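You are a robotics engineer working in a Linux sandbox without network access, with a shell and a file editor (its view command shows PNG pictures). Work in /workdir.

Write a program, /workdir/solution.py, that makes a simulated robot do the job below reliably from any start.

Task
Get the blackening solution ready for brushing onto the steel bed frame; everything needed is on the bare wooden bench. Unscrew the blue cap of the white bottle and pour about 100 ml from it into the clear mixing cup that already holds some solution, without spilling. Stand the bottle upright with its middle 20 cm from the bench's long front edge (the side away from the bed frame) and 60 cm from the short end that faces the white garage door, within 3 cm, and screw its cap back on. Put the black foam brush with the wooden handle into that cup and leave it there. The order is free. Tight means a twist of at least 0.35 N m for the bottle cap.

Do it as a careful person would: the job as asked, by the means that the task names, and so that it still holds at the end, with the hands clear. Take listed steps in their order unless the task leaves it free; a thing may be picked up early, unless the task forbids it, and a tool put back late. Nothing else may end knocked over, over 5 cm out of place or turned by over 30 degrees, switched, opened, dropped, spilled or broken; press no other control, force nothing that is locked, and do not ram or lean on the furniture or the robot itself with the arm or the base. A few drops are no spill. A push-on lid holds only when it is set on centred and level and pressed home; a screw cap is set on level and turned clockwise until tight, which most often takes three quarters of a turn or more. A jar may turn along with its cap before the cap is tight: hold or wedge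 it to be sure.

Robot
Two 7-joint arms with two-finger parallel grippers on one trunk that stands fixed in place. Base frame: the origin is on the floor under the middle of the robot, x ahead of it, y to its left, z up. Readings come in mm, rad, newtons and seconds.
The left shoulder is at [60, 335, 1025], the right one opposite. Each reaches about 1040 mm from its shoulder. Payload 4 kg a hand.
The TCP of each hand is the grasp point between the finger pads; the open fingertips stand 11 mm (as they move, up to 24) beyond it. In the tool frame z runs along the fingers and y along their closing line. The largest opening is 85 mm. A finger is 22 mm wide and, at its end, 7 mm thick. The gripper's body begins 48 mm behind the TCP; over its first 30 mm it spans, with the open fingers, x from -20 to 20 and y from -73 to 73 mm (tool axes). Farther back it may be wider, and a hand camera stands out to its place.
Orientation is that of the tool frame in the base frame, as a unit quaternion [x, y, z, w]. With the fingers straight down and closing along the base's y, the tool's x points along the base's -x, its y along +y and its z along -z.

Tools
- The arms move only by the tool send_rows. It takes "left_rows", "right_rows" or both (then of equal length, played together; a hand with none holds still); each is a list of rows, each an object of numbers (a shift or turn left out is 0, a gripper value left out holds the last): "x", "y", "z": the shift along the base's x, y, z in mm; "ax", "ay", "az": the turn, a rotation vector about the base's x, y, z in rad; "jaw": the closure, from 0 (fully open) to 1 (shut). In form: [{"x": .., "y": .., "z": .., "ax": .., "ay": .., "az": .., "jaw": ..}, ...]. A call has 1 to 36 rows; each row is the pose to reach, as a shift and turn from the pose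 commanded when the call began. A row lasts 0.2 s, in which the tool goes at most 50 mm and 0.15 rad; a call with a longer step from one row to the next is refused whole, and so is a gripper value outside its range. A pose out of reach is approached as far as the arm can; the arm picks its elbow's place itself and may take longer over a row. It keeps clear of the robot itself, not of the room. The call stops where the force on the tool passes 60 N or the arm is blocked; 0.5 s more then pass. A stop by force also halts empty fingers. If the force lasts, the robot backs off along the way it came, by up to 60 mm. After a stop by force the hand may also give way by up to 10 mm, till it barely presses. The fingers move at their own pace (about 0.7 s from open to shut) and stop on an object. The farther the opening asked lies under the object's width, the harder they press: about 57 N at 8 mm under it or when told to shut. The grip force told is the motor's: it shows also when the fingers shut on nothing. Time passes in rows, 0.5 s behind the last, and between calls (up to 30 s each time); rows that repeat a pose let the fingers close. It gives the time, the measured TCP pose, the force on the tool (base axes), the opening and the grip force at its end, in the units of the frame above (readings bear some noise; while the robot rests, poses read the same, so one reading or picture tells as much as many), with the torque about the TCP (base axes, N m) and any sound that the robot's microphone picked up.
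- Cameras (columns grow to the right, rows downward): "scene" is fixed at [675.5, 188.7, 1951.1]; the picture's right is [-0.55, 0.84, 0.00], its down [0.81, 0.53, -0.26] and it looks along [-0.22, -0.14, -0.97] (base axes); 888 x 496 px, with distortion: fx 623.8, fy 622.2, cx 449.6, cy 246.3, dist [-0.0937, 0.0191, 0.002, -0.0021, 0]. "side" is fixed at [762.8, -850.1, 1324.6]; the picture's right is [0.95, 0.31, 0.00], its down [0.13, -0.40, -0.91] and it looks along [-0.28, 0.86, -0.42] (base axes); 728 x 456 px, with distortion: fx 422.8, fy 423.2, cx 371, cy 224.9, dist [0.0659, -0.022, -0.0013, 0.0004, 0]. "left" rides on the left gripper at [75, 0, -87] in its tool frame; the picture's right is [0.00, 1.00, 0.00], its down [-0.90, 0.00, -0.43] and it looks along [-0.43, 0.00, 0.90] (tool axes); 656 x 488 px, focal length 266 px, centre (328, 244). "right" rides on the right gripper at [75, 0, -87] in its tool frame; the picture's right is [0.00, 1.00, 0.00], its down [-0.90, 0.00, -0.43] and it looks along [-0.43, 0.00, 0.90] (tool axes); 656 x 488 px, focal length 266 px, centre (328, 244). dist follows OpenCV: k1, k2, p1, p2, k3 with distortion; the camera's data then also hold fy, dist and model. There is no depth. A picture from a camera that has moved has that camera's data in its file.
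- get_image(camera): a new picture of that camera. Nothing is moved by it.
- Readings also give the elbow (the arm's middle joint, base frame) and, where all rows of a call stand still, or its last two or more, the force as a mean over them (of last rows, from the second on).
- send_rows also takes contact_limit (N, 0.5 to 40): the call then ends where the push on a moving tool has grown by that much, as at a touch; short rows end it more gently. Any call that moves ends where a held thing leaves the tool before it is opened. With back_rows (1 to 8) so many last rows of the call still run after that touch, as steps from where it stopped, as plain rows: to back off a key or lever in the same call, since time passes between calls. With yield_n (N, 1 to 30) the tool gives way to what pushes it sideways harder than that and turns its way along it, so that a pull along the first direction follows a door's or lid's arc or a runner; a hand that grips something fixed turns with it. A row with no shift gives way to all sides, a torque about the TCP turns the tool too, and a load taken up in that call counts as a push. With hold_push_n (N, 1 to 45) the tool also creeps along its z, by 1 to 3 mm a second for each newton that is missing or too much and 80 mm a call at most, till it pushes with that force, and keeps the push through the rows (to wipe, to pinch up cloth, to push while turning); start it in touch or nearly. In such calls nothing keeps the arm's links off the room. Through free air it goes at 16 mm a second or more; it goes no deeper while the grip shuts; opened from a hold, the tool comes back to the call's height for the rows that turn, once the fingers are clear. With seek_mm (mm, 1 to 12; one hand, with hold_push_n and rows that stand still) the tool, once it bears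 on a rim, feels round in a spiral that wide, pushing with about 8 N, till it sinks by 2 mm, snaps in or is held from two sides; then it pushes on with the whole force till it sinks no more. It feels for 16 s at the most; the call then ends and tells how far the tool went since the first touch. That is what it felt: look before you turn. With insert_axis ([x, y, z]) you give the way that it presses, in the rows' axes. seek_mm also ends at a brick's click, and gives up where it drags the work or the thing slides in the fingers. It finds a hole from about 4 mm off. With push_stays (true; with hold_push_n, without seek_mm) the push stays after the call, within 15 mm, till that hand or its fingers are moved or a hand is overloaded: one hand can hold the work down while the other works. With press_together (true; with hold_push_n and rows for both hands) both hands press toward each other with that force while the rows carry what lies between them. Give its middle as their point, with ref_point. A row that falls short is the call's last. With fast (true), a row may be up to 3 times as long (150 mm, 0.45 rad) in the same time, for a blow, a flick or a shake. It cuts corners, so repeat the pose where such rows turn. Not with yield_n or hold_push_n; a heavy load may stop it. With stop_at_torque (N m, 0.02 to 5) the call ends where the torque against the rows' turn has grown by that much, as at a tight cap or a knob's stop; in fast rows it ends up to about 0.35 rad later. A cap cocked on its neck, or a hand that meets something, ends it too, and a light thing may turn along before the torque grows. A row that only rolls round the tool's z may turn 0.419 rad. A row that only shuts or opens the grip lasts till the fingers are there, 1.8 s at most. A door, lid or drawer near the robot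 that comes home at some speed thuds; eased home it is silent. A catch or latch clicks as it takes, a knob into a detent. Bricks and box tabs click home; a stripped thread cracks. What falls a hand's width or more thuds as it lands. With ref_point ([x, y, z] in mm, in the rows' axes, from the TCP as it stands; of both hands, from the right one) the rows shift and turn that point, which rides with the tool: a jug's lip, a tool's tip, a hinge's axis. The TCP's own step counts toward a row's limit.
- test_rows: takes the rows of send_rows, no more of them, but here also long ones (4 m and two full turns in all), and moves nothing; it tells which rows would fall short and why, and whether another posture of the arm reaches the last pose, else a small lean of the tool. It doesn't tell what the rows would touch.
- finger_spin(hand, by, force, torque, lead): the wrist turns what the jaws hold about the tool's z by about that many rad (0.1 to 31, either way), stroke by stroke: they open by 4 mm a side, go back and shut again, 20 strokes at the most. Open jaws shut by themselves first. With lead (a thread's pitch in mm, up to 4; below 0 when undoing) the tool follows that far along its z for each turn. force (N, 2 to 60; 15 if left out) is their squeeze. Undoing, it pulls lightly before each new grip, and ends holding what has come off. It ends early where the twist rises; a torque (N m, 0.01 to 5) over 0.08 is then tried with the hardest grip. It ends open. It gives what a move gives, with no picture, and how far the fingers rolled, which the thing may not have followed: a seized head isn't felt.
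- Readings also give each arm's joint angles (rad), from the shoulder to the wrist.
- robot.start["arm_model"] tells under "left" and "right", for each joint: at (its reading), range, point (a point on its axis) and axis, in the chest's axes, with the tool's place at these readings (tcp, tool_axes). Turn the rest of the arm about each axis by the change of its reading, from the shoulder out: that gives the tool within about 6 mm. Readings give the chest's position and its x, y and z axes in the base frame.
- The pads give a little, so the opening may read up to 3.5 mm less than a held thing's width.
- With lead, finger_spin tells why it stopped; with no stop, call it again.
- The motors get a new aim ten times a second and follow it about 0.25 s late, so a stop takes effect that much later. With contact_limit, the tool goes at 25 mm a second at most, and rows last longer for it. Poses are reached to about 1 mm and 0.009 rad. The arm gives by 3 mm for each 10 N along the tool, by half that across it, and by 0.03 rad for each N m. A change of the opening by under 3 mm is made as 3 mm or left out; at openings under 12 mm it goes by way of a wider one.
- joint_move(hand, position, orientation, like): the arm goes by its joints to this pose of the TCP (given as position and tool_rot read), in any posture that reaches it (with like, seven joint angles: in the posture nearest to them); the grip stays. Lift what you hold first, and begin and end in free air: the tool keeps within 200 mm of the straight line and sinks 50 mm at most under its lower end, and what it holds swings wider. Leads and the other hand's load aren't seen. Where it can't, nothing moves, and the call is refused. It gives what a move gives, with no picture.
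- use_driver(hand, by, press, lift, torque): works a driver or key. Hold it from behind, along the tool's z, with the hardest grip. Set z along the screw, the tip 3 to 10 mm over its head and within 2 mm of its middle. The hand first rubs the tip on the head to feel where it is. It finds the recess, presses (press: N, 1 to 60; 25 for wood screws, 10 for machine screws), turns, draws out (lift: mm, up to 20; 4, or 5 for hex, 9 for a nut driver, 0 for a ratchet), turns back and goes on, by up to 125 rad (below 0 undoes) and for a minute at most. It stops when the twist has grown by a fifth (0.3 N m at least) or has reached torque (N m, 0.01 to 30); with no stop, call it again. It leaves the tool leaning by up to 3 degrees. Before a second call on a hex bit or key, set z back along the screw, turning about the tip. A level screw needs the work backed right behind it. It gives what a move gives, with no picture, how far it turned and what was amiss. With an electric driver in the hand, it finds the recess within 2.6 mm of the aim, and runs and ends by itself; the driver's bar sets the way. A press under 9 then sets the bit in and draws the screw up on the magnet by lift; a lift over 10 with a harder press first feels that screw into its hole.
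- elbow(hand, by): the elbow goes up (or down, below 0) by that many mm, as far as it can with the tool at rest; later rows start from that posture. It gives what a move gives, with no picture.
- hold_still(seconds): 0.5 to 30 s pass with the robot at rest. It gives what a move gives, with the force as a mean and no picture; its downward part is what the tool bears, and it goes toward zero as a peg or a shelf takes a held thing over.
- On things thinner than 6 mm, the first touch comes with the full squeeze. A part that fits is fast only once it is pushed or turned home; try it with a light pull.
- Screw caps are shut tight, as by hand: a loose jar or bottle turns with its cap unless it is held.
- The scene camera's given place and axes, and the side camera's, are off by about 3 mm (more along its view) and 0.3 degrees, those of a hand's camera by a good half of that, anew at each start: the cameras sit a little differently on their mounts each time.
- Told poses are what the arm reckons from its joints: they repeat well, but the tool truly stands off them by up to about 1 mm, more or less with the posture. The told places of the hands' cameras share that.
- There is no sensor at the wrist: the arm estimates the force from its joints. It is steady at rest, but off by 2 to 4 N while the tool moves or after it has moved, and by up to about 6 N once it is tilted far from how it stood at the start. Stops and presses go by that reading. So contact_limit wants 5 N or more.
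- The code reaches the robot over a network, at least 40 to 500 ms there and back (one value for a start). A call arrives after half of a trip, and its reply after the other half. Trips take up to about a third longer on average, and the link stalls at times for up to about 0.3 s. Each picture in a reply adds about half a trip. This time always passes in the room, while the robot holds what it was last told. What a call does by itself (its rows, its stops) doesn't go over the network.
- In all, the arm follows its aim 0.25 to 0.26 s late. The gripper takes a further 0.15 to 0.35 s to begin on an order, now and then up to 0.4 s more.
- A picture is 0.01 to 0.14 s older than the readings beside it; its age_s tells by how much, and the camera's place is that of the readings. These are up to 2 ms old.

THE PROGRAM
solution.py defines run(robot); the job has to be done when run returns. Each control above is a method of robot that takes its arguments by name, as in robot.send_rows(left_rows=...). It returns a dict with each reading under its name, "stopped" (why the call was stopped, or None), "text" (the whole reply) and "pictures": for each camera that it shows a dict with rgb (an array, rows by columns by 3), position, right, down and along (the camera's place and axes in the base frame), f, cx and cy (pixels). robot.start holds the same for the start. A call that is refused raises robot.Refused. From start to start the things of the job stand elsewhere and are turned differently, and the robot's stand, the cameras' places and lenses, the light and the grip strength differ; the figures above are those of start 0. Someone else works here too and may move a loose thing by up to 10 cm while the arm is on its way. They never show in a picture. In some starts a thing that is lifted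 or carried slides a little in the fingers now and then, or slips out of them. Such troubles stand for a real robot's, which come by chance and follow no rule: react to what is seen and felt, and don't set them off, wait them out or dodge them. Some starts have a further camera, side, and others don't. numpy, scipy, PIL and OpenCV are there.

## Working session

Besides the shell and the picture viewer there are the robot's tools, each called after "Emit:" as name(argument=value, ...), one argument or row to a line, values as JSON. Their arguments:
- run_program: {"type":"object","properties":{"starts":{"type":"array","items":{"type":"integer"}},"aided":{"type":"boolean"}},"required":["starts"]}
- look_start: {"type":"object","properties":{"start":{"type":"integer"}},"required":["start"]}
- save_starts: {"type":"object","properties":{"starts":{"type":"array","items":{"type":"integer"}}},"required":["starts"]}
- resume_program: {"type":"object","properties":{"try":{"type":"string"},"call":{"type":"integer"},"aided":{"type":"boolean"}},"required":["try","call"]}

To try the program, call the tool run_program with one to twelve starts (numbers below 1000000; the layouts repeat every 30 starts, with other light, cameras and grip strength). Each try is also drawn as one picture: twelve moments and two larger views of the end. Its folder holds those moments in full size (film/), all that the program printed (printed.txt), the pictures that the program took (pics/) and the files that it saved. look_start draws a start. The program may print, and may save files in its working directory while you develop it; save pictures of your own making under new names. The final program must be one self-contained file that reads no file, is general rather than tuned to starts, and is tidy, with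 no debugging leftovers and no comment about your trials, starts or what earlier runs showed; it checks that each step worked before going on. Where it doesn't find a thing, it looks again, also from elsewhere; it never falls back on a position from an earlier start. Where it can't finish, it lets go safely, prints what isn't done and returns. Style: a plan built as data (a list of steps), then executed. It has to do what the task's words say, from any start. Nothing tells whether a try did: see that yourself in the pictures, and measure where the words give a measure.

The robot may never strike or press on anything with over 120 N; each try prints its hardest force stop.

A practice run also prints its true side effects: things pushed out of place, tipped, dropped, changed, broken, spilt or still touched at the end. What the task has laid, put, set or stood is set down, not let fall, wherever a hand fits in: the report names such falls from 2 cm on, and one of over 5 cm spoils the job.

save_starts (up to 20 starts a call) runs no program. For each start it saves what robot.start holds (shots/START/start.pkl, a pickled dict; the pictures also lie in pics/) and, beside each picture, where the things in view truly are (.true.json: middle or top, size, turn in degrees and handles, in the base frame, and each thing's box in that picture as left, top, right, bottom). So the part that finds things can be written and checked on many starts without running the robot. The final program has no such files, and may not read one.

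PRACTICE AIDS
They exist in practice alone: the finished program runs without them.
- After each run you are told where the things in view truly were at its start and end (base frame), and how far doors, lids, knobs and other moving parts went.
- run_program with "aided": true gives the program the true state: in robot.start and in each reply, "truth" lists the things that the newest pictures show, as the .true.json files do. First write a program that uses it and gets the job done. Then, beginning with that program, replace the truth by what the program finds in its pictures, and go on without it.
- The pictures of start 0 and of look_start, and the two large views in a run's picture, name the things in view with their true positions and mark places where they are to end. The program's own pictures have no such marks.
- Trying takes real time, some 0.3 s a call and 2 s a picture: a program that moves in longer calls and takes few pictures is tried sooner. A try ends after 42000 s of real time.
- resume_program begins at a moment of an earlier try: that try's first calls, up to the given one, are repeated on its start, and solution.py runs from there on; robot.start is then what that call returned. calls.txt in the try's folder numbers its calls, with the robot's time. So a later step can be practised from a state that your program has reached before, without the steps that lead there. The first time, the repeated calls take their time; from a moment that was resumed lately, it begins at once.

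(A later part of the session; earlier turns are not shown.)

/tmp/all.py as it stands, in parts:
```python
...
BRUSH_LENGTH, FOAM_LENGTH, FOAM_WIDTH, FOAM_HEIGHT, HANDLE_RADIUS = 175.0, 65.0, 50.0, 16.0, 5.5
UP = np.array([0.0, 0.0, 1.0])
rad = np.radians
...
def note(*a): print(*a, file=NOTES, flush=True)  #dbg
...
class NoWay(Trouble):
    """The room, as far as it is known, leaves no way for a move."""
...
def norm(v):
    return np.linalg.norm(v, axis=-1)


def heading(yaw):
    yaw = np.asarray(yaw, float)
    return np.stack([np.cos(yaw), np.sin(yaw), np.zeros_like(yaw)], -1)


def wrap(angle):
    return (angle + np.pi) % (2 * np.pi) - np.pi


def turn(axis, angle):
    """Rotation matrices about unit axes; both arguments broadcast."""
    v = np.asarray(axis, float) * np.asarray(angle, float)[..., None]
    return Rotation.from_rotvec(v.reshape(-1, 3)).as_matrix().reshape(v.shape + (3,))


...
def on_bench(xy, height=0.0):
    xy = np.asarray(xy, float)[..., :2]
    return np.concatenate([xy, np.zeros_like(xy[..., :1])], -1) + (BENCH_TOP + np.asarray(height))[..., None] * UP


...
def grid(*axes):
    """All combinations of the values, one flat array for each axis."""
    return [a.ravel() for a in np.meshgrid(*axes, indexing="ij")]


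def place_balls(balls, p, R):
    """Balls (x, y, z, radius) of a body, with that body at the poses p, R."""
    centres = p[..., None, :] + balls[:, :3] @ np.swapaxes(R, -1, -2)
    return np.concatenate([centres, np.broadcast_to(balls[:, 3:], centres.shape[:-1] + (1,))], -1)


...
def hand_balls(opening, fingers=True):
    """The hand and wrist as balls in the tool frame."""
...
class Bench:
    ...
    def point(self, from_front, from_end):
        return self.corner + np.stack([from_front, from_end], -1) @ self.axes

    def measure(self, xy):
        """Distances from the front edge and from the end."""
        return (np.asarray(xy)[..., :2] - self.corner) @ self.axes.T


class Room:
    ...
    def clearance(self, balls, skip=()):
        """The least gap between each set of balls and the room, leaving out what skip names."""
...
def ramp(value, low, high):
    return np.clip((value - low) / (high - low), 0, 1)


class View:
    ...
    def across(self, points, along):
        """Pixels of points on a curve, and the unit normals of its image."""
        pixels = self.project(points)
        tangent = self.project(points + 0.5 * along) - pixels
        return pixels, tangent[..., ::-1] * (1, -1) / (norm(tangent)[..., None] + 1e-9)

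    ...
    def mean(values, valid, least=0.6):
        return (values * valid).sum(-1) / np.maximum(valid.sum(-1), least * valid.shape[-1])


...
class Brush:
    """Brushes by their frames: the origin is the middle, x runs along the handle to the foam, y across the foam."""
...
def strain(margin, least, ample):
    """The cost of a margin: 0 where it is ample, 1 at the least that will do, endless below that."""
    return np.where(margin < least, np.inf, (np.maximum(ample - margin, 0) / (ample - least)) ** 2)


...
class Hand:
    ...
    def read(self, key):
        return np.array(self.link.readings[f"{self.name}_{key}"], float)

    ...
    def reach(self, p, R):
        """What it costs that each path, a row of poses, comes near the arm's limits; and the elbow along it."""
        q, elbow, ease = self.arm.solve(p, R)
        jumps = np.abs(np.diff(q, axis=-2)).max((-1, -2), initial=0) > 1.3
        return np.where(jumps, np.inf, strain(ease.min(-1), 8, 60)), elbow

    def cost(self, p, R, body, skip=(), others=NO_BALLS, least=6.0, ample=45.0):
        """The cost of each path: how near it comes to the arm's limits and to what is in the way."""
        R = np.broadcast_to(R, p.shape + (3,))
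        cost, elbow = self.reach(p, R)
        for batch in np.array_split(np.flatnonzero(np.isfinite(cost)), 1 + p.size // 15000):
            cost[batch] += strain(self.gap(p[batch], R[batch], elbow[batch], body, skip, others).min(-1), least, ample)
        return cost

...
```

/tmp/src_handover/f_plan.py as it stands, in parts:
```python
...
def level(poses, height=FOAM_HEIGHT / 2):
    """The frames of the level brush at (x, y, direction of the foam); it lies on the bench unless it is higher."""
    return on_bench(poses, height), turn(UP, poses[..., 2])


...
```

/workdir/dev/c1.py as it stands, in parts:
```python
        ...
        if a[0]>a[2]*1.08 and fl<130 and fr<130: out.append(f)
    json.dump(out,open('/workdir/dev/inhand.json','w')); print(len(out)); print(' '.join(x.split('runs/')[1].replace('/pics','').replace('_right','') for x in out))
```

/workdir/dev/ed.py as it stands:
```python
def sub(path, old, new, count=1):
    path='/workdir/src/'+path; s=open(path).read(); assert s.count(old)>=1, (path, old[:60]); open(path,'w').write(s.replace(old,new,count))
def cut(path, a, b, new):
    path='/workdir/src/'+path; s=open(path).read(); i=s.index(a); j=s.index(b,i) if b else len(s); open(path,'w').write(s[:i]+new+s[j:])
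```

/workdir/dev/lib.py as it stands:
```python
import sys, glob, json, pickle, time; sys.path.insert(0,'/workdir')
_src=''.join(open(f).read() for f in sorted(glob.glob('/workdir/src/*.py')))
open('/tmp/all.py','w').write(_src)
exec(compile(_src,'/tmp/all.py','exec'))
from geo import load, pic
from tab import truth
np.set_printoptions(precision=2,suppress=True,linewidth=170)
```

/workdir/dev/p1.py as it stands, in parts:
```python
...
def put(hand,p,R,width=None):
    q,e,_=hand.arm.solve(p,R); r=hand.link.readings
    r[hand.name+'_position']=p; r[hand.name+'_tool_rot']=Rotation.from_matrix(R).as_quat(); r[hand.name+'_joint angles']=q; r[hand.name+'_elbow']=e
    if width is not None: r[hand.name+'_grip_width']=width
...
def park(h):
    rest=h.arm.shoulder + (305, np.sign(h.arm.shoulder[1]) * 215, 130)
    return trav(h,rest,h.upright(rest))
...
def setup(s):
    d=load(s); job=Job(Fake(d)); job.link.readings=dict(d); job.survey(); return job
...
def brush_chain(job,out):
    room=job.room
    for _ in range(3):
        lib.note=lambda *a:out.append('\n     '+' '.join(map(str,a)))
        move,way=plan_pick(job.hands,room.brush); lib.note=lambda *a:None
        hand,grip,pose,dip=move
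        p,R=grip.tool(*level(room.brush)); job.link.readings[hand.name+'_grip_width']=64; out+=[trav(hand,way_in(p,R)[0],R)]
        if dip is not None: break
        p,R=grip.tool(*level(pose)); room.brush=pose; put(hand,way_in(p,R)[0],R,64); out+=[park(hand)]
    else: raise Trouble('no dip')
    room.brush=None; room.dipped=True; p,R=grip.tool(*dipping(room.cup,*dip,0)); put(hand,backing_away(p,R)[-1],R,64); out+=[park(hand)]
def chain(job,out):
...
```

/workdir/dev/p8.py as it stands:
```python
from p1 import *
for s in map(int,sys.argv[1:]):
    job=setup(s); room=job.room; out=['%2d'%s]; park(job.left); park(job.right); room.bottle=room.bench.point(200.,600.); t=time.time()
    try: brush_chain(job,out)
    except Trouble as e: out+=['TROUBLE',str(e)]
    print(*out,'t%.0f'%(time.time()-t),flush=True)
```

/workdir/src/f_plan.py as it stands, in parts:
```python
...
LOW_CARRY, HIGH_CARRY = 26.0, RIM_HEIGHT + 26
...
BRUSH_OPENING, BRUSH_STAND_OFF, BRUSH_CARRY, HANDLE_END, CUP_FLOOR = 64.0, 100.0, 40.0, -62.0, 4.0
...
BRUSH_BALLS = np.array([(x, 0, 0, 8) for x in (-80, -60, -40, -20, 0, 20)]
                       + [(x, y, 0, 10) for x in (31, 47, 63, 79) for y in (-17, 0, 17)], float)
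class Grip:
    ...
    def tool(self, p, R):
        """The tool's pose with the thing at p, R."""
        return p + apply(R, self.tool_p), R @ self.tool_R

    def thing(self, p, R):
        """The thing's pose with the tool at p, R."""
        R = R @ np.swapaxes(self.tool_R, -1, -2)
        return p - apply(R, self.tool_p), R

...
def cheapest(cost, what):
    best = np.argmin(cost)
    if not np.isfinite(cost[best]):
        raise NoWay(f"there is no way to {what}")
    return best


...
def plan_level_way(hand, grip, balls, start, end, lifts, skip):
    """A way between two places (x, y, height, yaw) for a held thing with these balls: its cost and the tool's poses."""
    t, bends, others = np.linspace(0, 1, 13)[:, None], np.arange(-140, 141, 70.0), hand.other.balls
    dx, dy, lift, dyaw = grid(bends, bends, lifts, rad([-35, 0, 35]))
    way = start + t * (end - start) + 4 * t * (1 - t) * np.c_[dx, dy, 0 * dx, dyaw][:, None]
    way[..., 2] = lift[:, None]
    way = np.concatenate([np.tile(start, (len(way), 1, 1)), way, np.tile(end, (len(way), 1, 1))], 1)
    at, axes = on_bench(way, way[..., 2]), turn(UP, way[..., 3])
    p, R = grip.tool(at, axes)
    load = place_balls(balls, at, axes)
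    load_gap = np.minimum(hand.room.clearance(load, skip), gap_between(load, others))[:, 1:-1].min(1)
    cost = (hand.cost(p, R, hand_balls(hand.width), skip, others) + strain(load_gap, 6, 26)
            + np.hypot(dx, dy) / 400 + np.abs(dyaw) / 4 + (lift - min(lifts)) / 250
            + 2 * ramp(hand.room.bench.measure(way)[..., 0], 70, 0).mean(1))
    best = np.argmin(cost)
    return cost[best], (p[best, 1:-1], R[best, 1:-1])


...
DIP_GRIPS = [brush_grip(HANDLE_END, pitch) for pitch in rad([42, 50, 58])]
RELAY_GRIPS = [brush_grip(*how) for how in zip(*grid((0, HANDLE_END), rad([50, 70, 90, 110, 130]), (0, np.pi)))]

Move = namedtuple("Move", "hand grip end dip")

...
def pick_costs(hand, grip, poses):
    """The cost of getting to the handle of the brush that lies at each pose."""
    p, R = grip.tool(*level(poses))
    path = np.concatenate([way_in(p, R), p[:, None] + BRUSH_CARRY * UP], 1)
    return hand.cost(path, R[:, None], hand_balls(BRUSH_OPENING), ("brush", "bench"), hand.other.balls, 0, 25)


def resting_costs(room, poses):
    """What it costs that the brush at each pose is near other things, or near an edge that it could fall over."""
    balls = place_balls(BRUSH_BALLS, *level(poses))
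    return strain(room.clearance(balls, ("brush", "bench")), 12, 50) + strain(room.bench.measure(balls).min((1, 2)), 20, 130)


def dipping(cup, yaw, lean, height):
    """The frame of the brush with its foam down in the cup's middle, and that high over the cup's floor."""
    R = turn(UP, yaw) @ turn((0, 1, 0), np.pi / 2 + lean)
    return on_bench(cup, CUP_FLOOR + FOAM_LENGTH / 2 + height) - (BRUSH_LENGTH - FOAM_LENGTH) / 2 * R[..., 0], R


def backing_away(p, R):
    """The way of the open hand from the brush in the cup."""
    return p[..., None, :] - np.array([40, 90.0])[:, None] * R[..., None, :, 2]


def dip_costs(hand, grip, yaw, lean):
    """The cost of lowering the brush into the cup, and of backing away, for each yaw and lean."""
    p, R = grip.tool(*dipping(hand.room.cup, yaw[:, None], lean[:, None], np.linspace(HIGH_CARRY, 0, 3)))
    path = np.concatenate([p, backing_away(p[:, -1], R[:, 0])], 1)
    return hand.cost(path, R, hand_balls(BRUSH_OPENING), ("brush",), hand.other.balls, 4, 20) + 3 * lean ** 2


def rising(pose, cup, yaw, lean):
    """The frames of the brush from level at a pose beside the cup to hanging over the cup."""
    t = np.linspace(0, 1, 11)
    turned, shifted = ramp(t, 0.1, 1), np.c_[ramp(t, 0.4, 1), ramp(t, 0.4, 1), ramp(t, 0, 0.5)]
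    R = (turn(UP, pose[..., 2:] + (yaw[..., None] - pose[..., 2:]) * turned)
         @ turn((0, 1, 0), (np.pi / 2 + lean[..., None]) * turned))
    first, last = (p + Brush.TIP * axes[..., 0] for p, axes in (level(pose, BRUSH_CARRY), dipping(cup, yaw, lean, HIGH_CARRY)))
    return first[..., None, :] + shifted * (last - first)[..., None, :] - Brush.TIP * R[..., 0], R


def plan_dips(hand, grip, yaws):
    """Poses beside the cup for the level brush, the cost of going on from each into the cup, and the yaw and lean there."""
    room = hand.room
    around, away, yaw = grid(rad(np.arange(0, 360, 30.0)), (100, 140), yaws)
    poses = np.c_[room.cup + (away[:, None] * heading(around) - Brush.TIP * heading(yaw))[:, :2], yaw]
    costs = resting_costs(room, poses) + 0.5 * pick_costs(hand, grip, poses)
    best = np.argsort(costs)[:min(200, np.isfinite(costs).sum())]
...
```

View /workdir/pics/z.png

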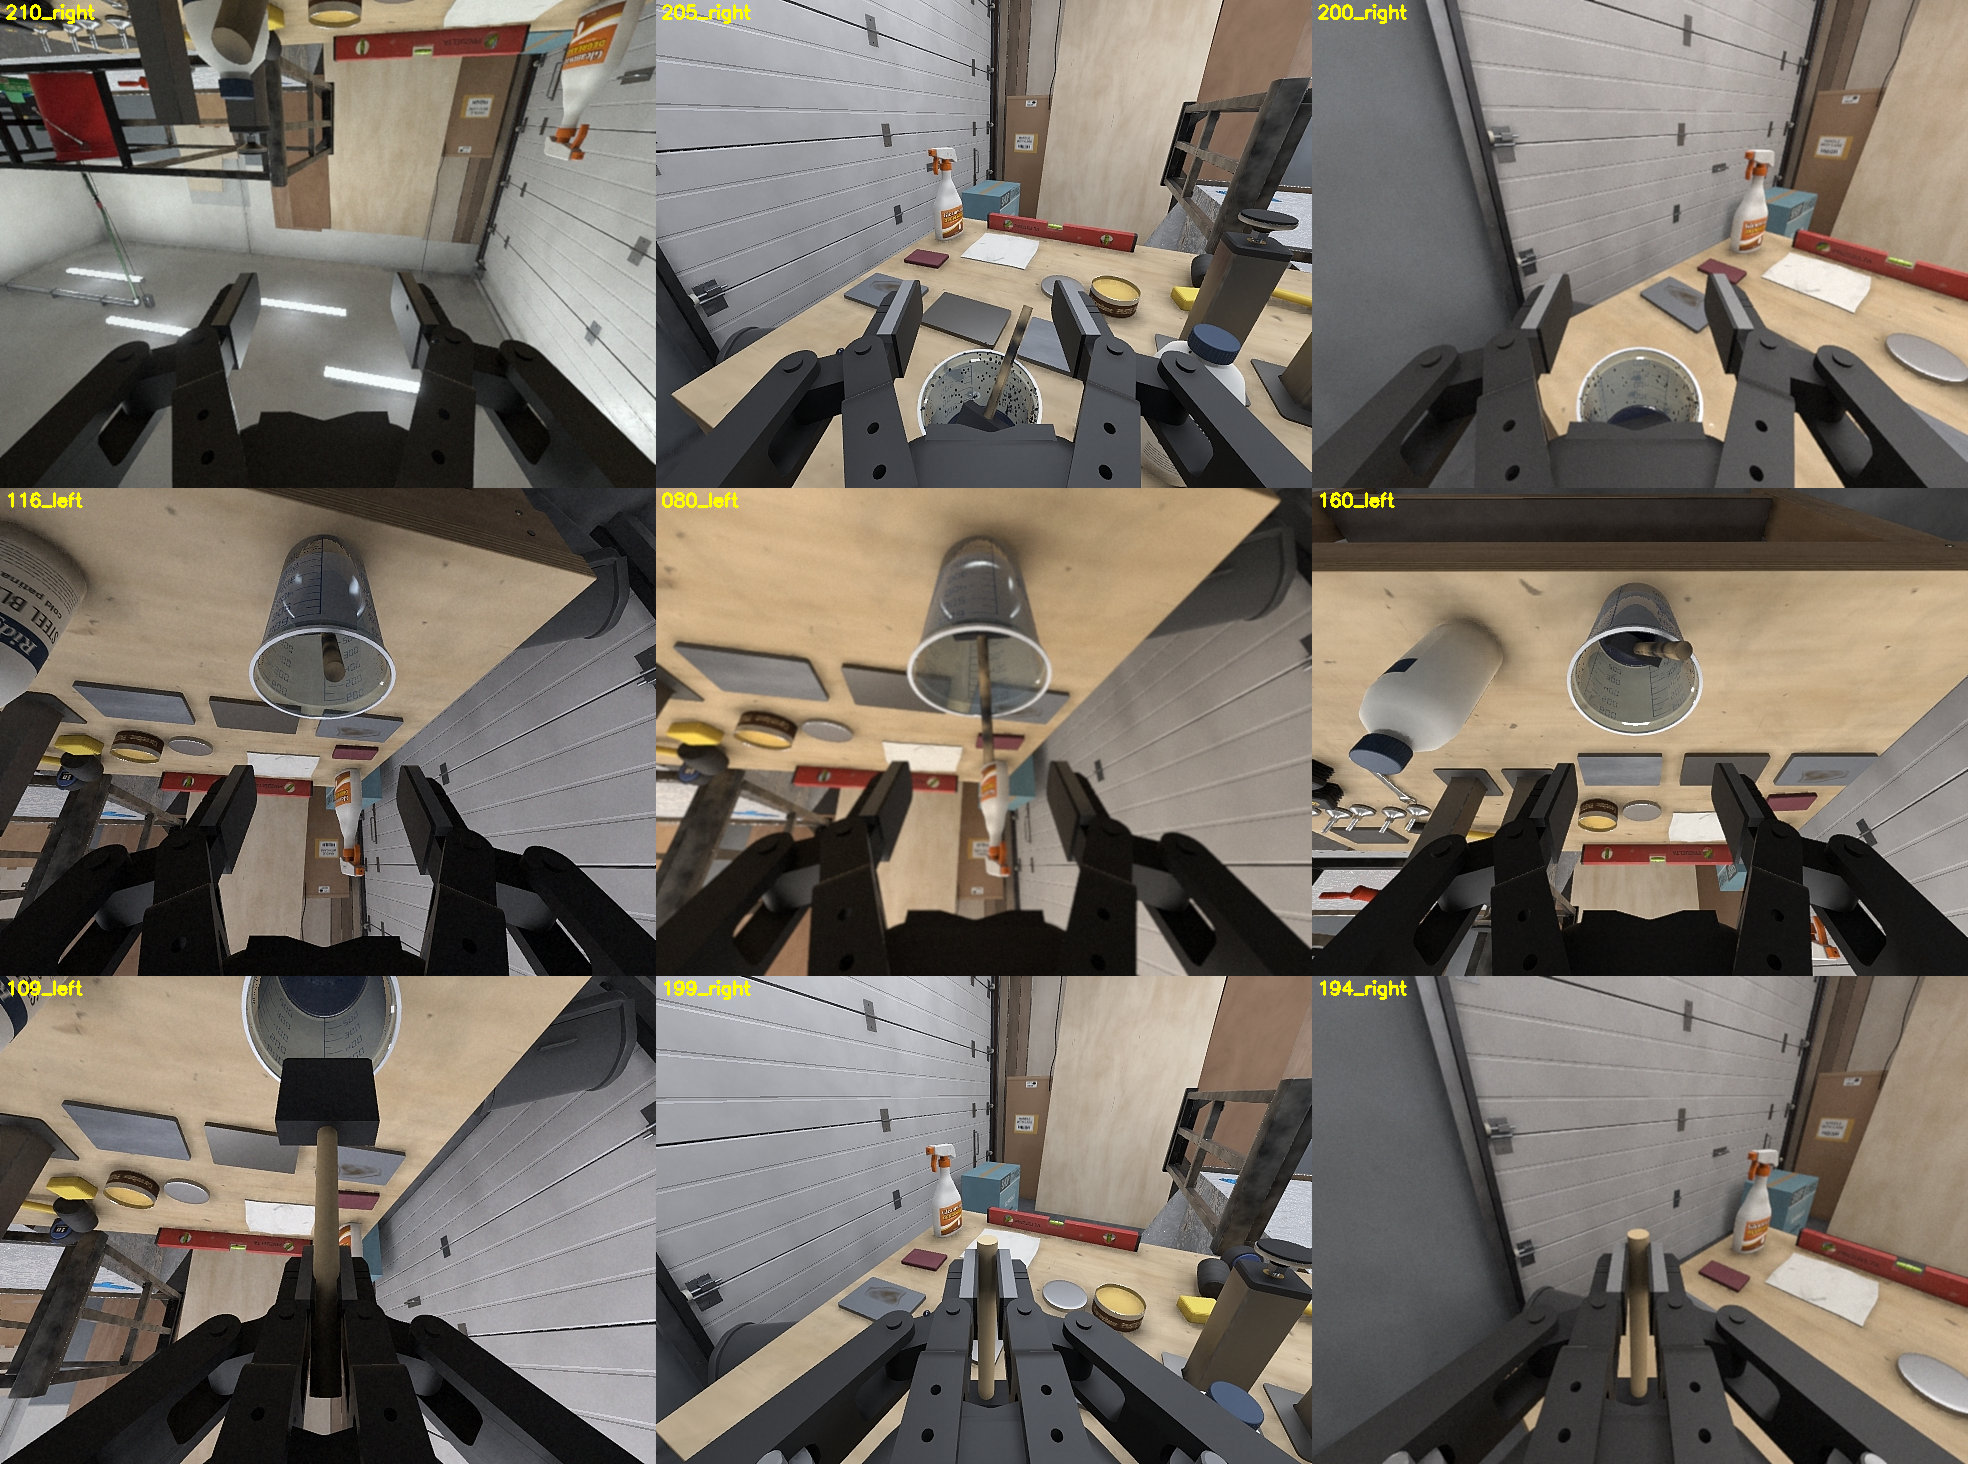

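```bash
cd /workdir/dev && cat > /tmp/e1.py <<'E'
import sys; sys.path.insert(0,'/workdir/dev')
from ed import *
sub('f_plan.py','+ 2 * ramp(hand.room.bench.measure(way)[..., 0], 70, 0).mean(1))','+ 2 * ramp(hand.room.bench.measure(way)[..., 0], 110, 10).mean(1))')
cut('f_plan.py','def resting_costs',None,'''def resting_costs(room, poses):
    """What it costs that the brush at each pose is near other things, or near an edge that it could fall over."""
    balls = place_balls(BRUSH_BALLS, *level(poses))
    return (strain(room.clearance(balls, ("brush", "bench")), 12, 50)
            + 1.5 * strain(room.bench.measure(balls).min((1, 2)), 20, 130))


def dipping(cup, yaw, lean, height):
    """The frame of the brush with its foam down in the cup's middle, and that high over the cup's floor."""
    R = turn(UP, yaw) @ turn((0, 1, 0), np.pi / 2 + lean)
    return on_bench(cup, CUP_FLOOR + FOAM_LENGTH / 2 + height) - (BRUSH_LENGTH - FOAM_LENGTH) / 2 * R[..., 0], R


def backing_away(p, R):
    """The way of the open hand from the brush in the cup."""
    return p[..., None, :] - np.array([40, 90.0])[:, None] * R[..., None, :, 2]


def dip_costs(hand, grip, yaw, lean):
    """The cost of lowering the brush into the cup, and of backing away, for each yaw and lean."""
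    p, R = grip.tool(*dipping(hand.room.cup, yaw[:, None], lean[:, None], np.linspace(HIGH_CARRY, 0, 3)))
    path = np.concatenate([p, backing_away(p[:, -1], R[:, 0])], 1)
    return hand.cost(path, R, hand_balls(BRUSH_OPENING), ("brush",), hand.other.balls, 4, 20) + 3 * lean ** 2


def brush_yaw(axes):
    """The direction that the foam has when the brush is tilted back to level."""
    return np.arctan2(-axes[..., 0, 1], axes[..., 1, 1])


def rising(poses, middle, axes):
    """The frames of the brush from level at the poses to hanging in those frames; the foam goes up first, then across."""
    t = np.linspace(0, 1, 11)
    turned, shifted = ramp(t, 0.1, 1), np.c_[ramp(t, 0.4, 1), ramp(t, 0.4, 1), ramp(t, 0, 0.5)]
    spin, pitch = wrap(brush_yaw(axes) - poses[..., 2]), np.arctan2(-axes[..., 2, 0], axes[..., 2, 2])
    R = turn(UP, poses[..., 2:] + spin[..., None] * turned) @ turn((0, 1, 0), pitch[..., None] * turned)
    first, last = (p + Brush.TIP * frame[..., 0] for p, frame in (level(poses, BRUSH_CARRY), (middle, axes)))
    return first[..., None, :] + shifted * (last - first)[..., None, :] - Brush.TIP * R[..., 0], R


def rising_costs(hand, grip, frames):
    return (hand.cost(*grip.tool(*frames), hand_balls(2 * HANDLE_RADIUS), ("brush",), hand.other.balls)
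            + strain(hand.room.clearance(place_balls(BRUSH_BALLS, *frames), ("brush",)).min(1), 6, 25))


def stages(hand, grip, xy, yaws):
    """Poses for the level brush with its foam's end beside a place, and their costs."""
    around, away, yaw = grid(rad(np.arange(0, 360, 30.0)), (100, 140), yaws)
    poses = np.c_[xy + (away[:, None] * heading(around) - Brush.TIP * heading(yaw))[:, :2], yaw]
    return poses, resting_costs(hand.room, poses) + 0.5 * pick_costs(hand, grip, poses)


def plan_dips(hand, grip, yaws):
    """Poses beside the cup for the level brush, the cost of going on from each into the cup, and the yaw and lean there."""
    poses, costs = stages(hand, grip, hand.room.cup, yaws)
    best = np.argsort(costs)[:min(200, np.isfinite(costs).sum())]
    index, spin, lean = grid(best, rad(np.arange(-160, 161, 40.0)), LEANS)
    poses, yaw = poses[index], poses[index, 2] + spin
    costs = costs[index] + dip_costs(hand, grip, yaw, lean) + np.abs(spin) / 4
    fine = np.flatnonzero(np.isfinite(costs))
    costs[fine] += rising_costs(hand, grip, rising(poses[fine], *dipping(hand.room.cup, yaw[fine], lean[fine], HIGH_CARRY)))
    best = np.argsort(costs)[:np.isfinite(costs).sum()]
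    best = best[np.unique(index[best], return_index=True)[1]]
    return poses[best], costs[best], np.c_[yaw, lean][best]


def plan_sinking(hand, grip):
    """The way on which the hanging brush gets level again, close over a free part of the bench."""
    middle, axes = grip.thing(hand.p, hand.R)
    poses, costs = stages(hand, grip, (middle + Brush.TIP * axes[:, 0])[:2], brush_yaw(axes) + rad(np.arange(-160, 161, 20.0)))
    middles, frames = (part[:, -2::-1] for part in rising(poses, middle, axes))
    best = cheapest(costs + rising_costs(hand, grip, (middles, frames)) + np.abs(poses[:, 2] - brush_yaw(axes)) / 4, "lay the brush down")
    return grip.tool(middles[best], frames[best])


def distance_costs(starts, ends):
    return norm(ends[..., :2] - starts[..., :2]) / 600 + np.abs(ends[..., 2] - starts[..., 2]) / 8


def few_cheapest(costs, poses, count):
    """Which of the brush's poses are the cheapest among those that lie well apart."""
    chosen = []
    while len(chosen) < count and np.isfinite(costs).any():
        chosen.append(np.argmin(costs))
        costs = np.where(distance_costs(poses[chosen[-1]], poses) < 0.15, np.inf, costs)
    return chosen


def guess_costs(brush, moves):
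    """The cost of each of one grip's moves from that pose, as if nothing stood in the straight way."""
    costs = moves.cost + pick_costs(moves.hand, moves.grip, brush[None]) + distance_costs(brush, moves.end)
    fine = np.flatnonzero(np.isfinite(costs))
    straight = brush + np.linspace(0, 1, 9)[:, None] * (moves.end[fine, None] - brush)
    costs[fine] += moves.hand.reach(*moves.grip.tool(*level(straight, BRUSH_CARRY)))[0]
    return costs


def plan_brush_way(brush, move):
    """The cost of carrying the level brush from that pose to the move's end, and the way."""
    start, end = np.insert(brush, 2, BRUSH_CARRY), np.insert(move.end, 2, BRUSH_CARRY)
    end[3] -= np.round((end[3] - start[3]) / (2 * np.pi)) * 2 * np.pi * (abs(end[3] - start[3]) > rad(300))
    return plan_level_way(move.hand, move.grip, BRUSH_BALLS, start, end, [BRUSH_CARRY], ("brush", "bench"))


def best_move(brush, choices):
    """The best move from that pose, with its whole cost."""
    guesses, best = [], Move(None, None, None, np.inf, None)
    for moves in choices:
        costs = guess_costs(brush, moves)
        guesses += [Move(moves.hand, moves.grip, moves.end[k], costs[k], moves.dip[k]) for k in few_cheapest(costs, moves.end, 6)]
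    for move in sorted(guesses, key=lambda guess: guess.cost)[:60]:
        if move.cost < best.cost:
            best = min(best, move._replace(cost=move.cost + 0.5 * plan_brush_way(brush, move)[0]), key=lambda m: m.cost)
    return best


def plan_pick(hands, brush):
    """How to move the lying brush on.

    Where no grip leads from here into the cup, the move has no dip: the brush is laid down at its end and taken anew.
    """
    room, yaws = hands[0].room, brush[2] + rad(np.arange(-280, 281, 20.0))
    dips = [Move(hand, grip, *plan_dips(hand, grip, yaws)) for hand in hands for grip in DIP_GRIPS]

    def relays(rests, onward):
        costs = onward + resting_costs(room, rests) + 0.6
        return [Move(hand, grip, rests, costs + pick_costs(hand, grip, rests) + grip.tool_R[0, 2] ** 2, [None] * len(rests))
                for hand in hands for grip in RELAY_GRIPS]

    from_front, from_end, yaw = grid((80, 120, 160, 200), np.arange(250, 1000, 60.0), yaws)
    rests = np.c_[room.bench.point(from_front, from_end), yaw]
    rests = rests[np.isfinite(resting_costs(room, rests))]
    onward = np.min([pick_costs(moves.hand, moves.grip, rests)
                     + (moves.cost + distance_costs(rests[:, None], moves.end)).min(1, initial=np.inf) for moves in dips], 0)
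    rests, onward = rests[np.isfinite(onward)], onward[np.isfinite(onward)]
    rests = rests[few_cheapest(np.min([guess_costs(brush, moves) for moves in relays(rests, onward)], 0), rests, 24)]
    move = best_move(brush, dips + relays(rests, np.array([best_move(rest, dips).cost for rest in rests])))
    if not np.isfinite(move.cost):
        raise NoWay("there is no way to take the brush")
    m = move; note("brush plan %.2f" % m.cost, m.hand.name, "along %d pitch %d rolled %d" % (m.grip.tool_p[0], np.degrees(np.arccos(m.grip.tool_R[0, 2])), m.grip.tool_R[1, 1] > 0), "by", m.end - brush, "to", room.bench.measure(m.end), "yaw %d" % np.degrees(wrap(m.end[2])), "RELAY" if m.dip is None else "spin %d lean %d" % tuple(np.degrees([m.dip[0] - m.end[2], m.dip[1]])))  #dbg
    return move
''')
sub('f_plan.py','''    end[3] -= np.round((end[3] - start[3]) / (2 * np.pi)) * 2 * np.pi * (abs(end[3] - start[3]) > rad(300))\n''','')
sub('f_plan.py','''Move = namedtuple("Move", "hand grip end dip")''','''LEANS = rad([0, -14, 14])

# A hand takes the lying brush with a grip and carries it, level, to an end; a dip is the yaw and lean for going on into the cup.
Move = namedtuple("Move", "hand grip end cost dip")''')
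E
python3 /tmp/e1.py && python3 - <<'E'
s=open('/workdir/dev/p1.py').read()
s=s.replace("move,way=plan_pick(job.hands,room.brush)","move=plan_pick(job.hands,room.brush)").replace("hand,grip,pose,dip=move","hand,grip,pose,_,dip=move")
s=s.replace("    room.brush=None; room.dipped=True;","    room.brush=None; put(hand,*grip.tool(*dipping(room.cup,*dip,HIGH_CARRY)),10); plan_sinking(hand,grip); room.dipped=True;")
open('/workdir/dev/p1.py','w').write(s)
E
(python3 p8.py $(seq 0 14) > /tmp/a.txt 2>&1 & python3 p8.py $(seq 15 29) > /tmp/b.txt 2>&1; wait); cat /tmp/a.txt /tmp/b.txt | cut -c1-190
```

```text
 0 
     brush plan 3.02 right along 0 pitch 90 rolled 0 by [5.08 8.8  1.4 ] to [160. 850.] yaw -62 RELAY 0.6(0,0,4.9) 0.2(0,0,0.7) 
     brush plan 2.23 left along -66 pitch 58 rolled 0 by [-18.47 468.59   2.44] to [140.9  381.44] yaw 77 spin 40 lean 0 0.7(50,110,1.9) 0.3(110,0,1.0) t3
 1 
     brush plan 1.94 left along -66 pitch 58 rolled 0 by [-26.63 458.14   1.4 ] to [122.29 422.23] yaw 71 spin 40 lean 0 0.8(0,110,3.5) 0.3(110,0,0.9) t2
 2 
     brush plan 5.35 right along -62 pitch 90 rolled 0 by [-37.14  61.16  -2.09] to [160. 790.] yaw -59 RELAY 0.3(0,0,1.3) 0.3(0,0,0.9) 
     brush plan 4.35 left along -67 pitch 49 rolled 0 by [-107.28  539.67   -0.7 ] to [ 53.93 250.09] yaw -99 spin -40 lean 0 0.7(0,180,1.7) 0.4(50,0,1.6) t5
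 3 
     brush plan 3.85 right along 0 pitch 90 rolled 0 by [ -3.99 -25.88   1.05] to [160. 790.] yaw -52 RELAY 0.6(0,0,4.4) 0.3(0,0,0.8) 
     brush plan 3.04 left along -66 pitch 58 rolled 0 by [-63.82 462.15   2.09] to [ 95.4  327.96] yaw 67 spin 39 lean 0 0.7(0,110,2.1) 0.3(110,0,0.9) t2
 4 
     brush plan 4.81 right along 0 pitch 90 rolled 0 by [-12.69 149.25   1.4 ] to [160. 850.] yaw -54 RELAY 0.6(0,0,4.5) 0.3(0,0,0.8) 
     brush plan 3.47 left along -66 pitch 58 rolled 0 by [-105.37  474.02    2.09] to [ 54.81 375.94] yaw 65 spin 39 lean 0 0.7(0,110,2.1) 0.4(110,0,0.9) t2
 5 
     brush plan 3.83 right along 0 pitch 90 rolled 0 by [ 45.34 104.39  -2.09] to [160. 790.] yaw -50 RELAY 0.3(0,0,1.2) 0.3(0,0,0.8) 
     brush plan 2.72 left along -66 pitch 58 rolled 0 by [-70.93 635.77  -0.7 ] to [ 85.94 154.58] yaw -90 spin -40 lean 0 0.7(0,110,2.1) 0.5(110,0,1.3) t2
 6 
     brush plan 2.80 right along -65 pitch 70 rolled 0 by [ 64.02 594.48  -0.35] to [120. 370.] yaw 77 RELAY 0.2(0,0,0.7) 0.5(110,0,1.1) 
     brush plan 0.46 left along -66 pitch 58 rolled 0 by [-7.39  2.81  0.  ] to [112.61 367.2 ] yaw 77 spin 40 lean 0 0.7(0,50,4.4) 0.3(110,0,1.0) t2
 7 
     brush plan 3.33 right along 0 pitch 90 rolled 1 by [-26.09  28.54  -2.44] to [160. 790.] yaw 86 RELAY 0.3(0,0,1.7) 0.3(0,0,0.8) 
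     brush plan 2.36 right along -66 pitch 58 rolled 0 by [-116.84  129.72    0.  ] to [ 43.19 660.25] yaw 86 spin 80 lean 0 0.5(0,0,3.8) 0.6(110,0,1.9) t5
 8 
     brush plan 4.12 right along 3 pitch 110 rolled 0 by [-120.28   18.98    0.7 ] to [120. 790.] yaw -76 RELAY 0.6(0,0,4.3) 0.3(0,0,0.8) 
     brush plan 2.97 left along -66 pitch 58 rolled 0 by [-54.29 399.18   2.79] to [ 65.19 390.89] yaw 83 spin 39 lean 0 0.6(0,110,1.4) 0.3(110,0,1.1) t2
 9 
     brush plan 2.62 right along 0 pitch 90 rolled 1 by [ 33.72 239.68  -1.4 ] to [160. 790.] yaw 91 RELAY 0.3(0,0,2.2) 0.2(0,0,0.7) 
     brush plan 1.44 right along -66 pitch 58 rolled 0 by [-63.62 140.21   0.35] to [ 96.79 649.6 ] yaw 111 spin 39 lean 0 0.5(0,0,3.6) 0.6(110,0,1.7) t3
10 
     brush plan 3.60 right along 0 pitch 90 rolled 1 by [-3.44 12.81  2.44] to [160. 790.] yaw -49 RELAY 0.5(0,50,2.7) 0.3(0,0,0.8) 
     brush plan 2.61 left along -66 pitch 58 rolled 0 by [-89.99 306.37   2.09] to [ 67.81 484.29] yaw 70 spin 39 lean 0 0.7(0,110,2.2) 0.4(110,0,1.0) t3
11 
     brush plan 2.68 right along -65 pitch 70 rolled 0 by [ 12.07 660.44   0.  ] to [160. 310.] yaw 72 RELAY 0.2(0,0,0.5) 0.6(110,0,1.3) 
     brush plan 0.38 left along -66 pitch 58 rolled 0 by [  8.27 -13.96   0.35] to [168.29 323.95] yaw 92 spin 40 lean 0 0.6(0,0,4.5) 0.3(110,0,1.0) t3
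12 
     brush plan 4.04 right along 0 pitch 90 rolled 1 by [32.79 12.31  2.09] to [160. 850.] yaw -62 RELAY 0.4(0,0,2.5) 0.3(0,0,0.8) 
     brush plan 3.11 left along -66 pitch 58 rolled 0 by [-94.31 545.83   2.44] to [ 64.34 304.4 ] yaw 77 spin 40 lean 0 0.7(0,110,1.9) 0.3(110,0,1.0) t2
13 
     brush plan 4.89 right along 0 pitch 90 rolled 0 by [ 9.18 45.5  -1.75] to [160. 850.] yaw -60 RELAY 0.3(0,0,1.6) 0.2(0,0,0.7) 
     brush plan 3.98 left along -67 pitch 49 rolled 0 by [-93.1  646.23  -0.7 ] to [ 66.65 203.8 ] yaw -100 spin -40 lean 0 0.8(0,180,2.0) 0.4(50,0,1.6) t3
14 
     brush plan 3.65 right along 0 pitch 90 rolled 0 by [ -1.03 131.41  -0.7 ] to [160. 850.] yaw -52 RELAY 0.4(0,50,2.4) 0.2(0,0,0.7) 
     brush plan 2.70 left along -66 pitch 58 rolled 0 by [-83.02 417.88   2.09] to [ 75.93 432.33] yaw 67 spin 39 lean 0 0.7(0,110,2.3) 0.3(110,0,1.0) t2
15 
     brush plan 4.87 right along -56 pitch 130 rolled 0 by [-84.6   27.4    0.35] to [120. 790.] yaw -69 RELAY 0.7(0,0,3.8) 0.4(0,0,1.0) 
     brush plan 2.80 left along -66 pitch 58 rolled 0 by [-30.93 346.97   2.44] to [ 89.43 443.  ] yaw 70 spin 39 lean 0 0.6(0,110,1.5) 0.3(110,0,1.0) t2
16 
     brush plan 2.94 right along -62 pitch 90 rolled 0 by [ 58.74 288.24  -1.05] to [200. 730.] yaw 16 RELAY 0.2(0,0,0.7) 0.3(0,0,0.8) 
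     brush plan 1.69 left along -67 pitch 49 rolled 0 by [-63.04 293.67   0.7 ] to [136.53 436.43] yaw 56 spin 40 lean 0 1.0(50,110,3.8) 0.3(50,0,0.8) t5
17 
     brush plan 3.22 right along 0 pitch 90 rolled 0 by [ 46.62 161.91   1.4 ] to [160. 790.] yaw -47 RELAY 0.5(0,0,4.5) 0.3(0,0,0.8) 
     brush plan 2.09 left along -66 pitch 58 rolled 0 by [-51.72 561.61  -0.7 ] to [105.98 228.61] yaw -87 spin -40 lean 0 0.7(0,110,2.3) 0.5(110,0,1.5) t3
18 
     brush plan 1.39 right along -66 pitch 58 rolled 0 by [-29.58  42.14   1.4 ] to [ 94.12 698.12] yaw 109 spin 39 lean 0 0.3(0,0,1.3) 0.6(110,0,1.9) t2
19 
     brush plan 1.80 right along -67 pitch 49 rolled 0 by [ 29.   365.94   1.05] to [ 97.75 666.88] yaw 104 spin 39 lean 0 0.2(0,0,0.7) 0.5(50,0,1.7) t2
20 
     brush plan 2.04 left along -66 pitch 58 rolled 0 by [ 26.49 412.68   1.75] to [129.95 395.47] yaw 57 spin 40 lean -14 0.6(0,50,2.5) 0.2(50,0,0.7) t2
21 
     brush plan 3.17 right along -62 pitch 90 rolled 0 by [ 79.39 186.85  -0.7 ] to [200. 730.] yaw 8 RELAY 0.3(0,0,1.5) 0.3(0,0,0.9) 
     brush plan 2.11 left along -66 pitch 58 rolled 0 by [-121.47  206.71    1.05] to [ 78.17 523.49] yaw 68 spin 40 lean 0 0.8(0,110,3.6) 0.3(110,0,1.0) t4
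22 
     brush plan 3.32 right along -3 pitch 70 rolled 0 by [ 81.96 456.03   3.14] to [120. 370.] yaw 71 RELAY 0.5(0,0,4.7) 0.5(110,0,1.2) 
     brush plan 0.76 left along -66 pitch 58 rolled 0 by [-18.96   9.39   0.  ] to [101.02 360.65] yaw 71 spin 40 lean 0 0.7(0,50,4.4) 0.3(110,0,1.0) t4
23 
     brush plan 4.20 left along 0 pitch 90 rolled 0 by [ 79.63 283.77   0.35] to [120. 250.] yaw -83 RELAY 0.5(0,50,1.1) 0.2(0,0,0.7) 
     brush plan 2.07 left along -66 pitch 58 rolled 0 by [-61.85 -42.55  -0.35] to [ 58.13 292.52] yaw -103 spin -40 lean 0 0.2(0,0,0.8) 0.5(110,0,1.5) t2
24 
     brush plan 3.18 right along 0 pitch 90 rolled 0 by [ 73.73 116.96   1.4 ] to [160. 850.] yaw -74 RELAY 0.6(0,0,5.0) 0.3(0,0,0.7) 
     brush plan 2.12 left along -66 pitch 58 rolled 0 by [-31.3  429.77   2.44] to [129.96 420.14] yaw 65 spin 39 lean 0 0.6(0,110,1.5) 0.3(110,0,0.9) t4
25 
     brush plan 2.53 right along -62 pitch 90 rolled 0 by [-46.31 359.64  -0.35] to [120. 430.] yaw 62 RELAY 0.3(0,0,0.9) 0.5(110,0,1.2) 
     brush plan 0.70 left along -66 pitch 58 rolled 0 by [ 4.73 55.74  0.  ] to [124.49 374.24] yaw 62 spin 39 lean 0 0.7(0,50,4.3) 0.3(110,0,0.9) t2
26 
     brush plan 4.65 right along 0 pitch 90 rolled 0 by [53.97 15.71 -3.49] to [160. 790.] yaw -55 RELAY 0.2(0,0,0.7) 0.3(0,0,0.8) 
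     brush plan 3.48 left along -66 pitch 58 rolled 0 by [-120.42  364.64    2.44] to [ 39.05 425.53] yaw 84 spin 0 lean -14 0.7(0,110,2.0) 0.3(50,0,0.8) t3
27 
     brush plan 3.70 right along 0 pitch 90 rolled 0 by [-14.16 112.79   1.4 ] to [120. 850.] yaw -74 RELAY 0.6(0,0,4.9) 0.2(0,0,0.7) 
     brush plan 2.61 left along -66 pitch 58 rolled 0 by [  4.47 514.46   2.44] to [124.09 335.54] yaw 65 spin 40 lean 0 0.6(0,110,1.6) 0.3(110,0,0.9) t2
28 
     brush plan 3.95 right along 3 pitch 110 rolled 0 by [-83.84  63.78   0.7 ] to [120. 790.] yaw -76 RELAY 0.6(0,0,4.2) 0.3(0,0,0.8) 
     brush plan 2.87 left along -66 pitch 58 rolled 0 by [-38.53 504.98  -0.35] to [ 80.36 285.11] yaw -96 spin -40 lean 0 0.6(0,110,1.3) 0.5(110,0,1.4) t1
29 
     brush plan 4.24 left along -68 pitch 42 rolled 0 by [  2.17 665.37   0.35] to [ 33.13 222.71] yaw -82 spin -40 lean 0 0.6(0,110,1.1) 0.3(50,0,1.1) t1
```

```bash
cd /workdir/dev && cat > p9.py <<'E'
# top view of brush plans
from p1 import *
ims=[]
for s in map(int,sys.argv[1:]):
    job=setup(s); room=job.room; park(job.left); park(job.right); room.bottle=room.bench.point(200.,600.)
    k=0.6; im=np.full((330,700,3),255,np.uint8)
    px=lambda xy:tuple(np.round(((room.bench.measure(xy)[::-1]*(1,-1))+(20,420))*k).astype(int))
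    cv2.line(im,px(room.bench.point(0,0)),px(room.bench.point(0,1300)),(0,0,0),1)
    cells=room.cells()
    for c,h in zip(cells.reshape(-1,2),room.heights.ravel()):
        if h>0: cv2.circle(im,px(c),3,(200,200,200) if h<140 else (120,120,120),-1)
    cv2.circle(im,px(room.bottle),int(36*k),(255,0,0),2); cv2.circle(im,px(room.cup),int(52*k),(0,150,0),2)
    def draw(m,A,col):
        cv2.line(im,px(m-87*A[:,0]),px(m+22*A[:,0]),col,1)
        cv2.polylines(im,[np.array([px(m+a*A[:,0]+b*A[:,1]) for a,b in((22,-25),(87,-25),(87,25),(22,25))])],True,col,1)
    txt='%d:'%s
    for n in range(4):
        move=plan_pick(job.hands,room.brush); c,way=plan_brush_way(room.brush,move); txt+=' %s %.1f(w%.1f)'%(move.hand.name[0],move.cost,c)
        M,A=move.grip.thing(*way)
        for m,a in zip(M[::2],A[::2]): draw(m,a,(0,0,255) if move.hand.name=='right' else (255,0,255))
        room.brush=move.end
        if move.dip is not None:
            M,A=rising(move.end,*dipping(room.cup,*move.dip,HIGH_CARRY))
            for m,a in zip(M[::2],A[::2]): draw(m,a,(0,160,255))
            p,R=move.grip.tool(M,A); cv2.line(im,px(p[-1]),px(p[-1]-310*R[-1][:,2]),(0,0,0),2)
            break
    cv2.putText(im,txt,(5,320),0,0.6,(0,0,0),1); ims.append(im)
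while len(ims)%2: ims.append(ims[0]*0)
cv2.imwrite('/workdir/pics/z.png',np.vstack([np.hstack(ims[i:i+2]) for i in range(0,len(ims),2)]))
E
python3 p9.py 2 4 7 13 26 29 12 23
```

```text
(no output)
```

View /workdir/pics/z.png

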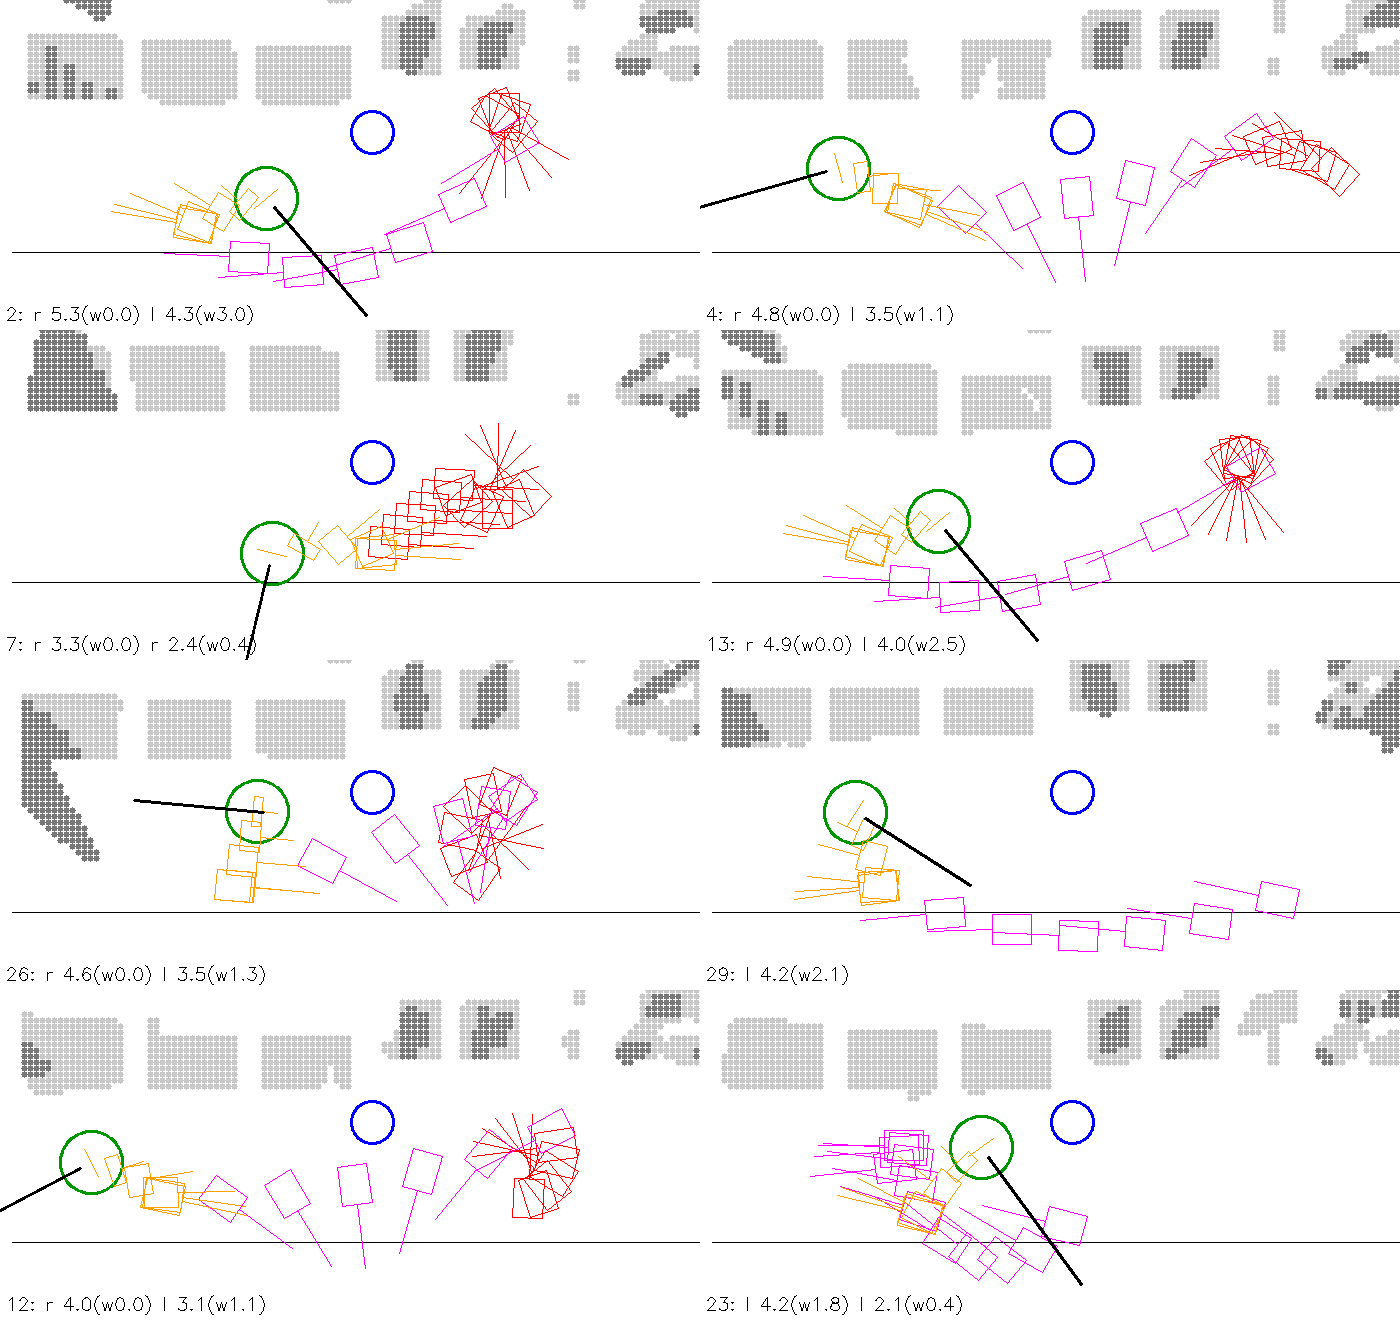

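```bash
cd /workdir/dev && python3 - <<'E'
from ed import *
sub('f_plan.py','+ 2 * ramp(hand.room.bench.measure(way)[..., 0], 110, 10).mean(1))','+ np.mean((np.maximum(100 - hand.room.bench.measure(way)[..., 0], 0) / 45) ** 2, 1))')
E
python3 p9.py 2 4 7 13 26 29 12 23
```

```text
(no output)
```

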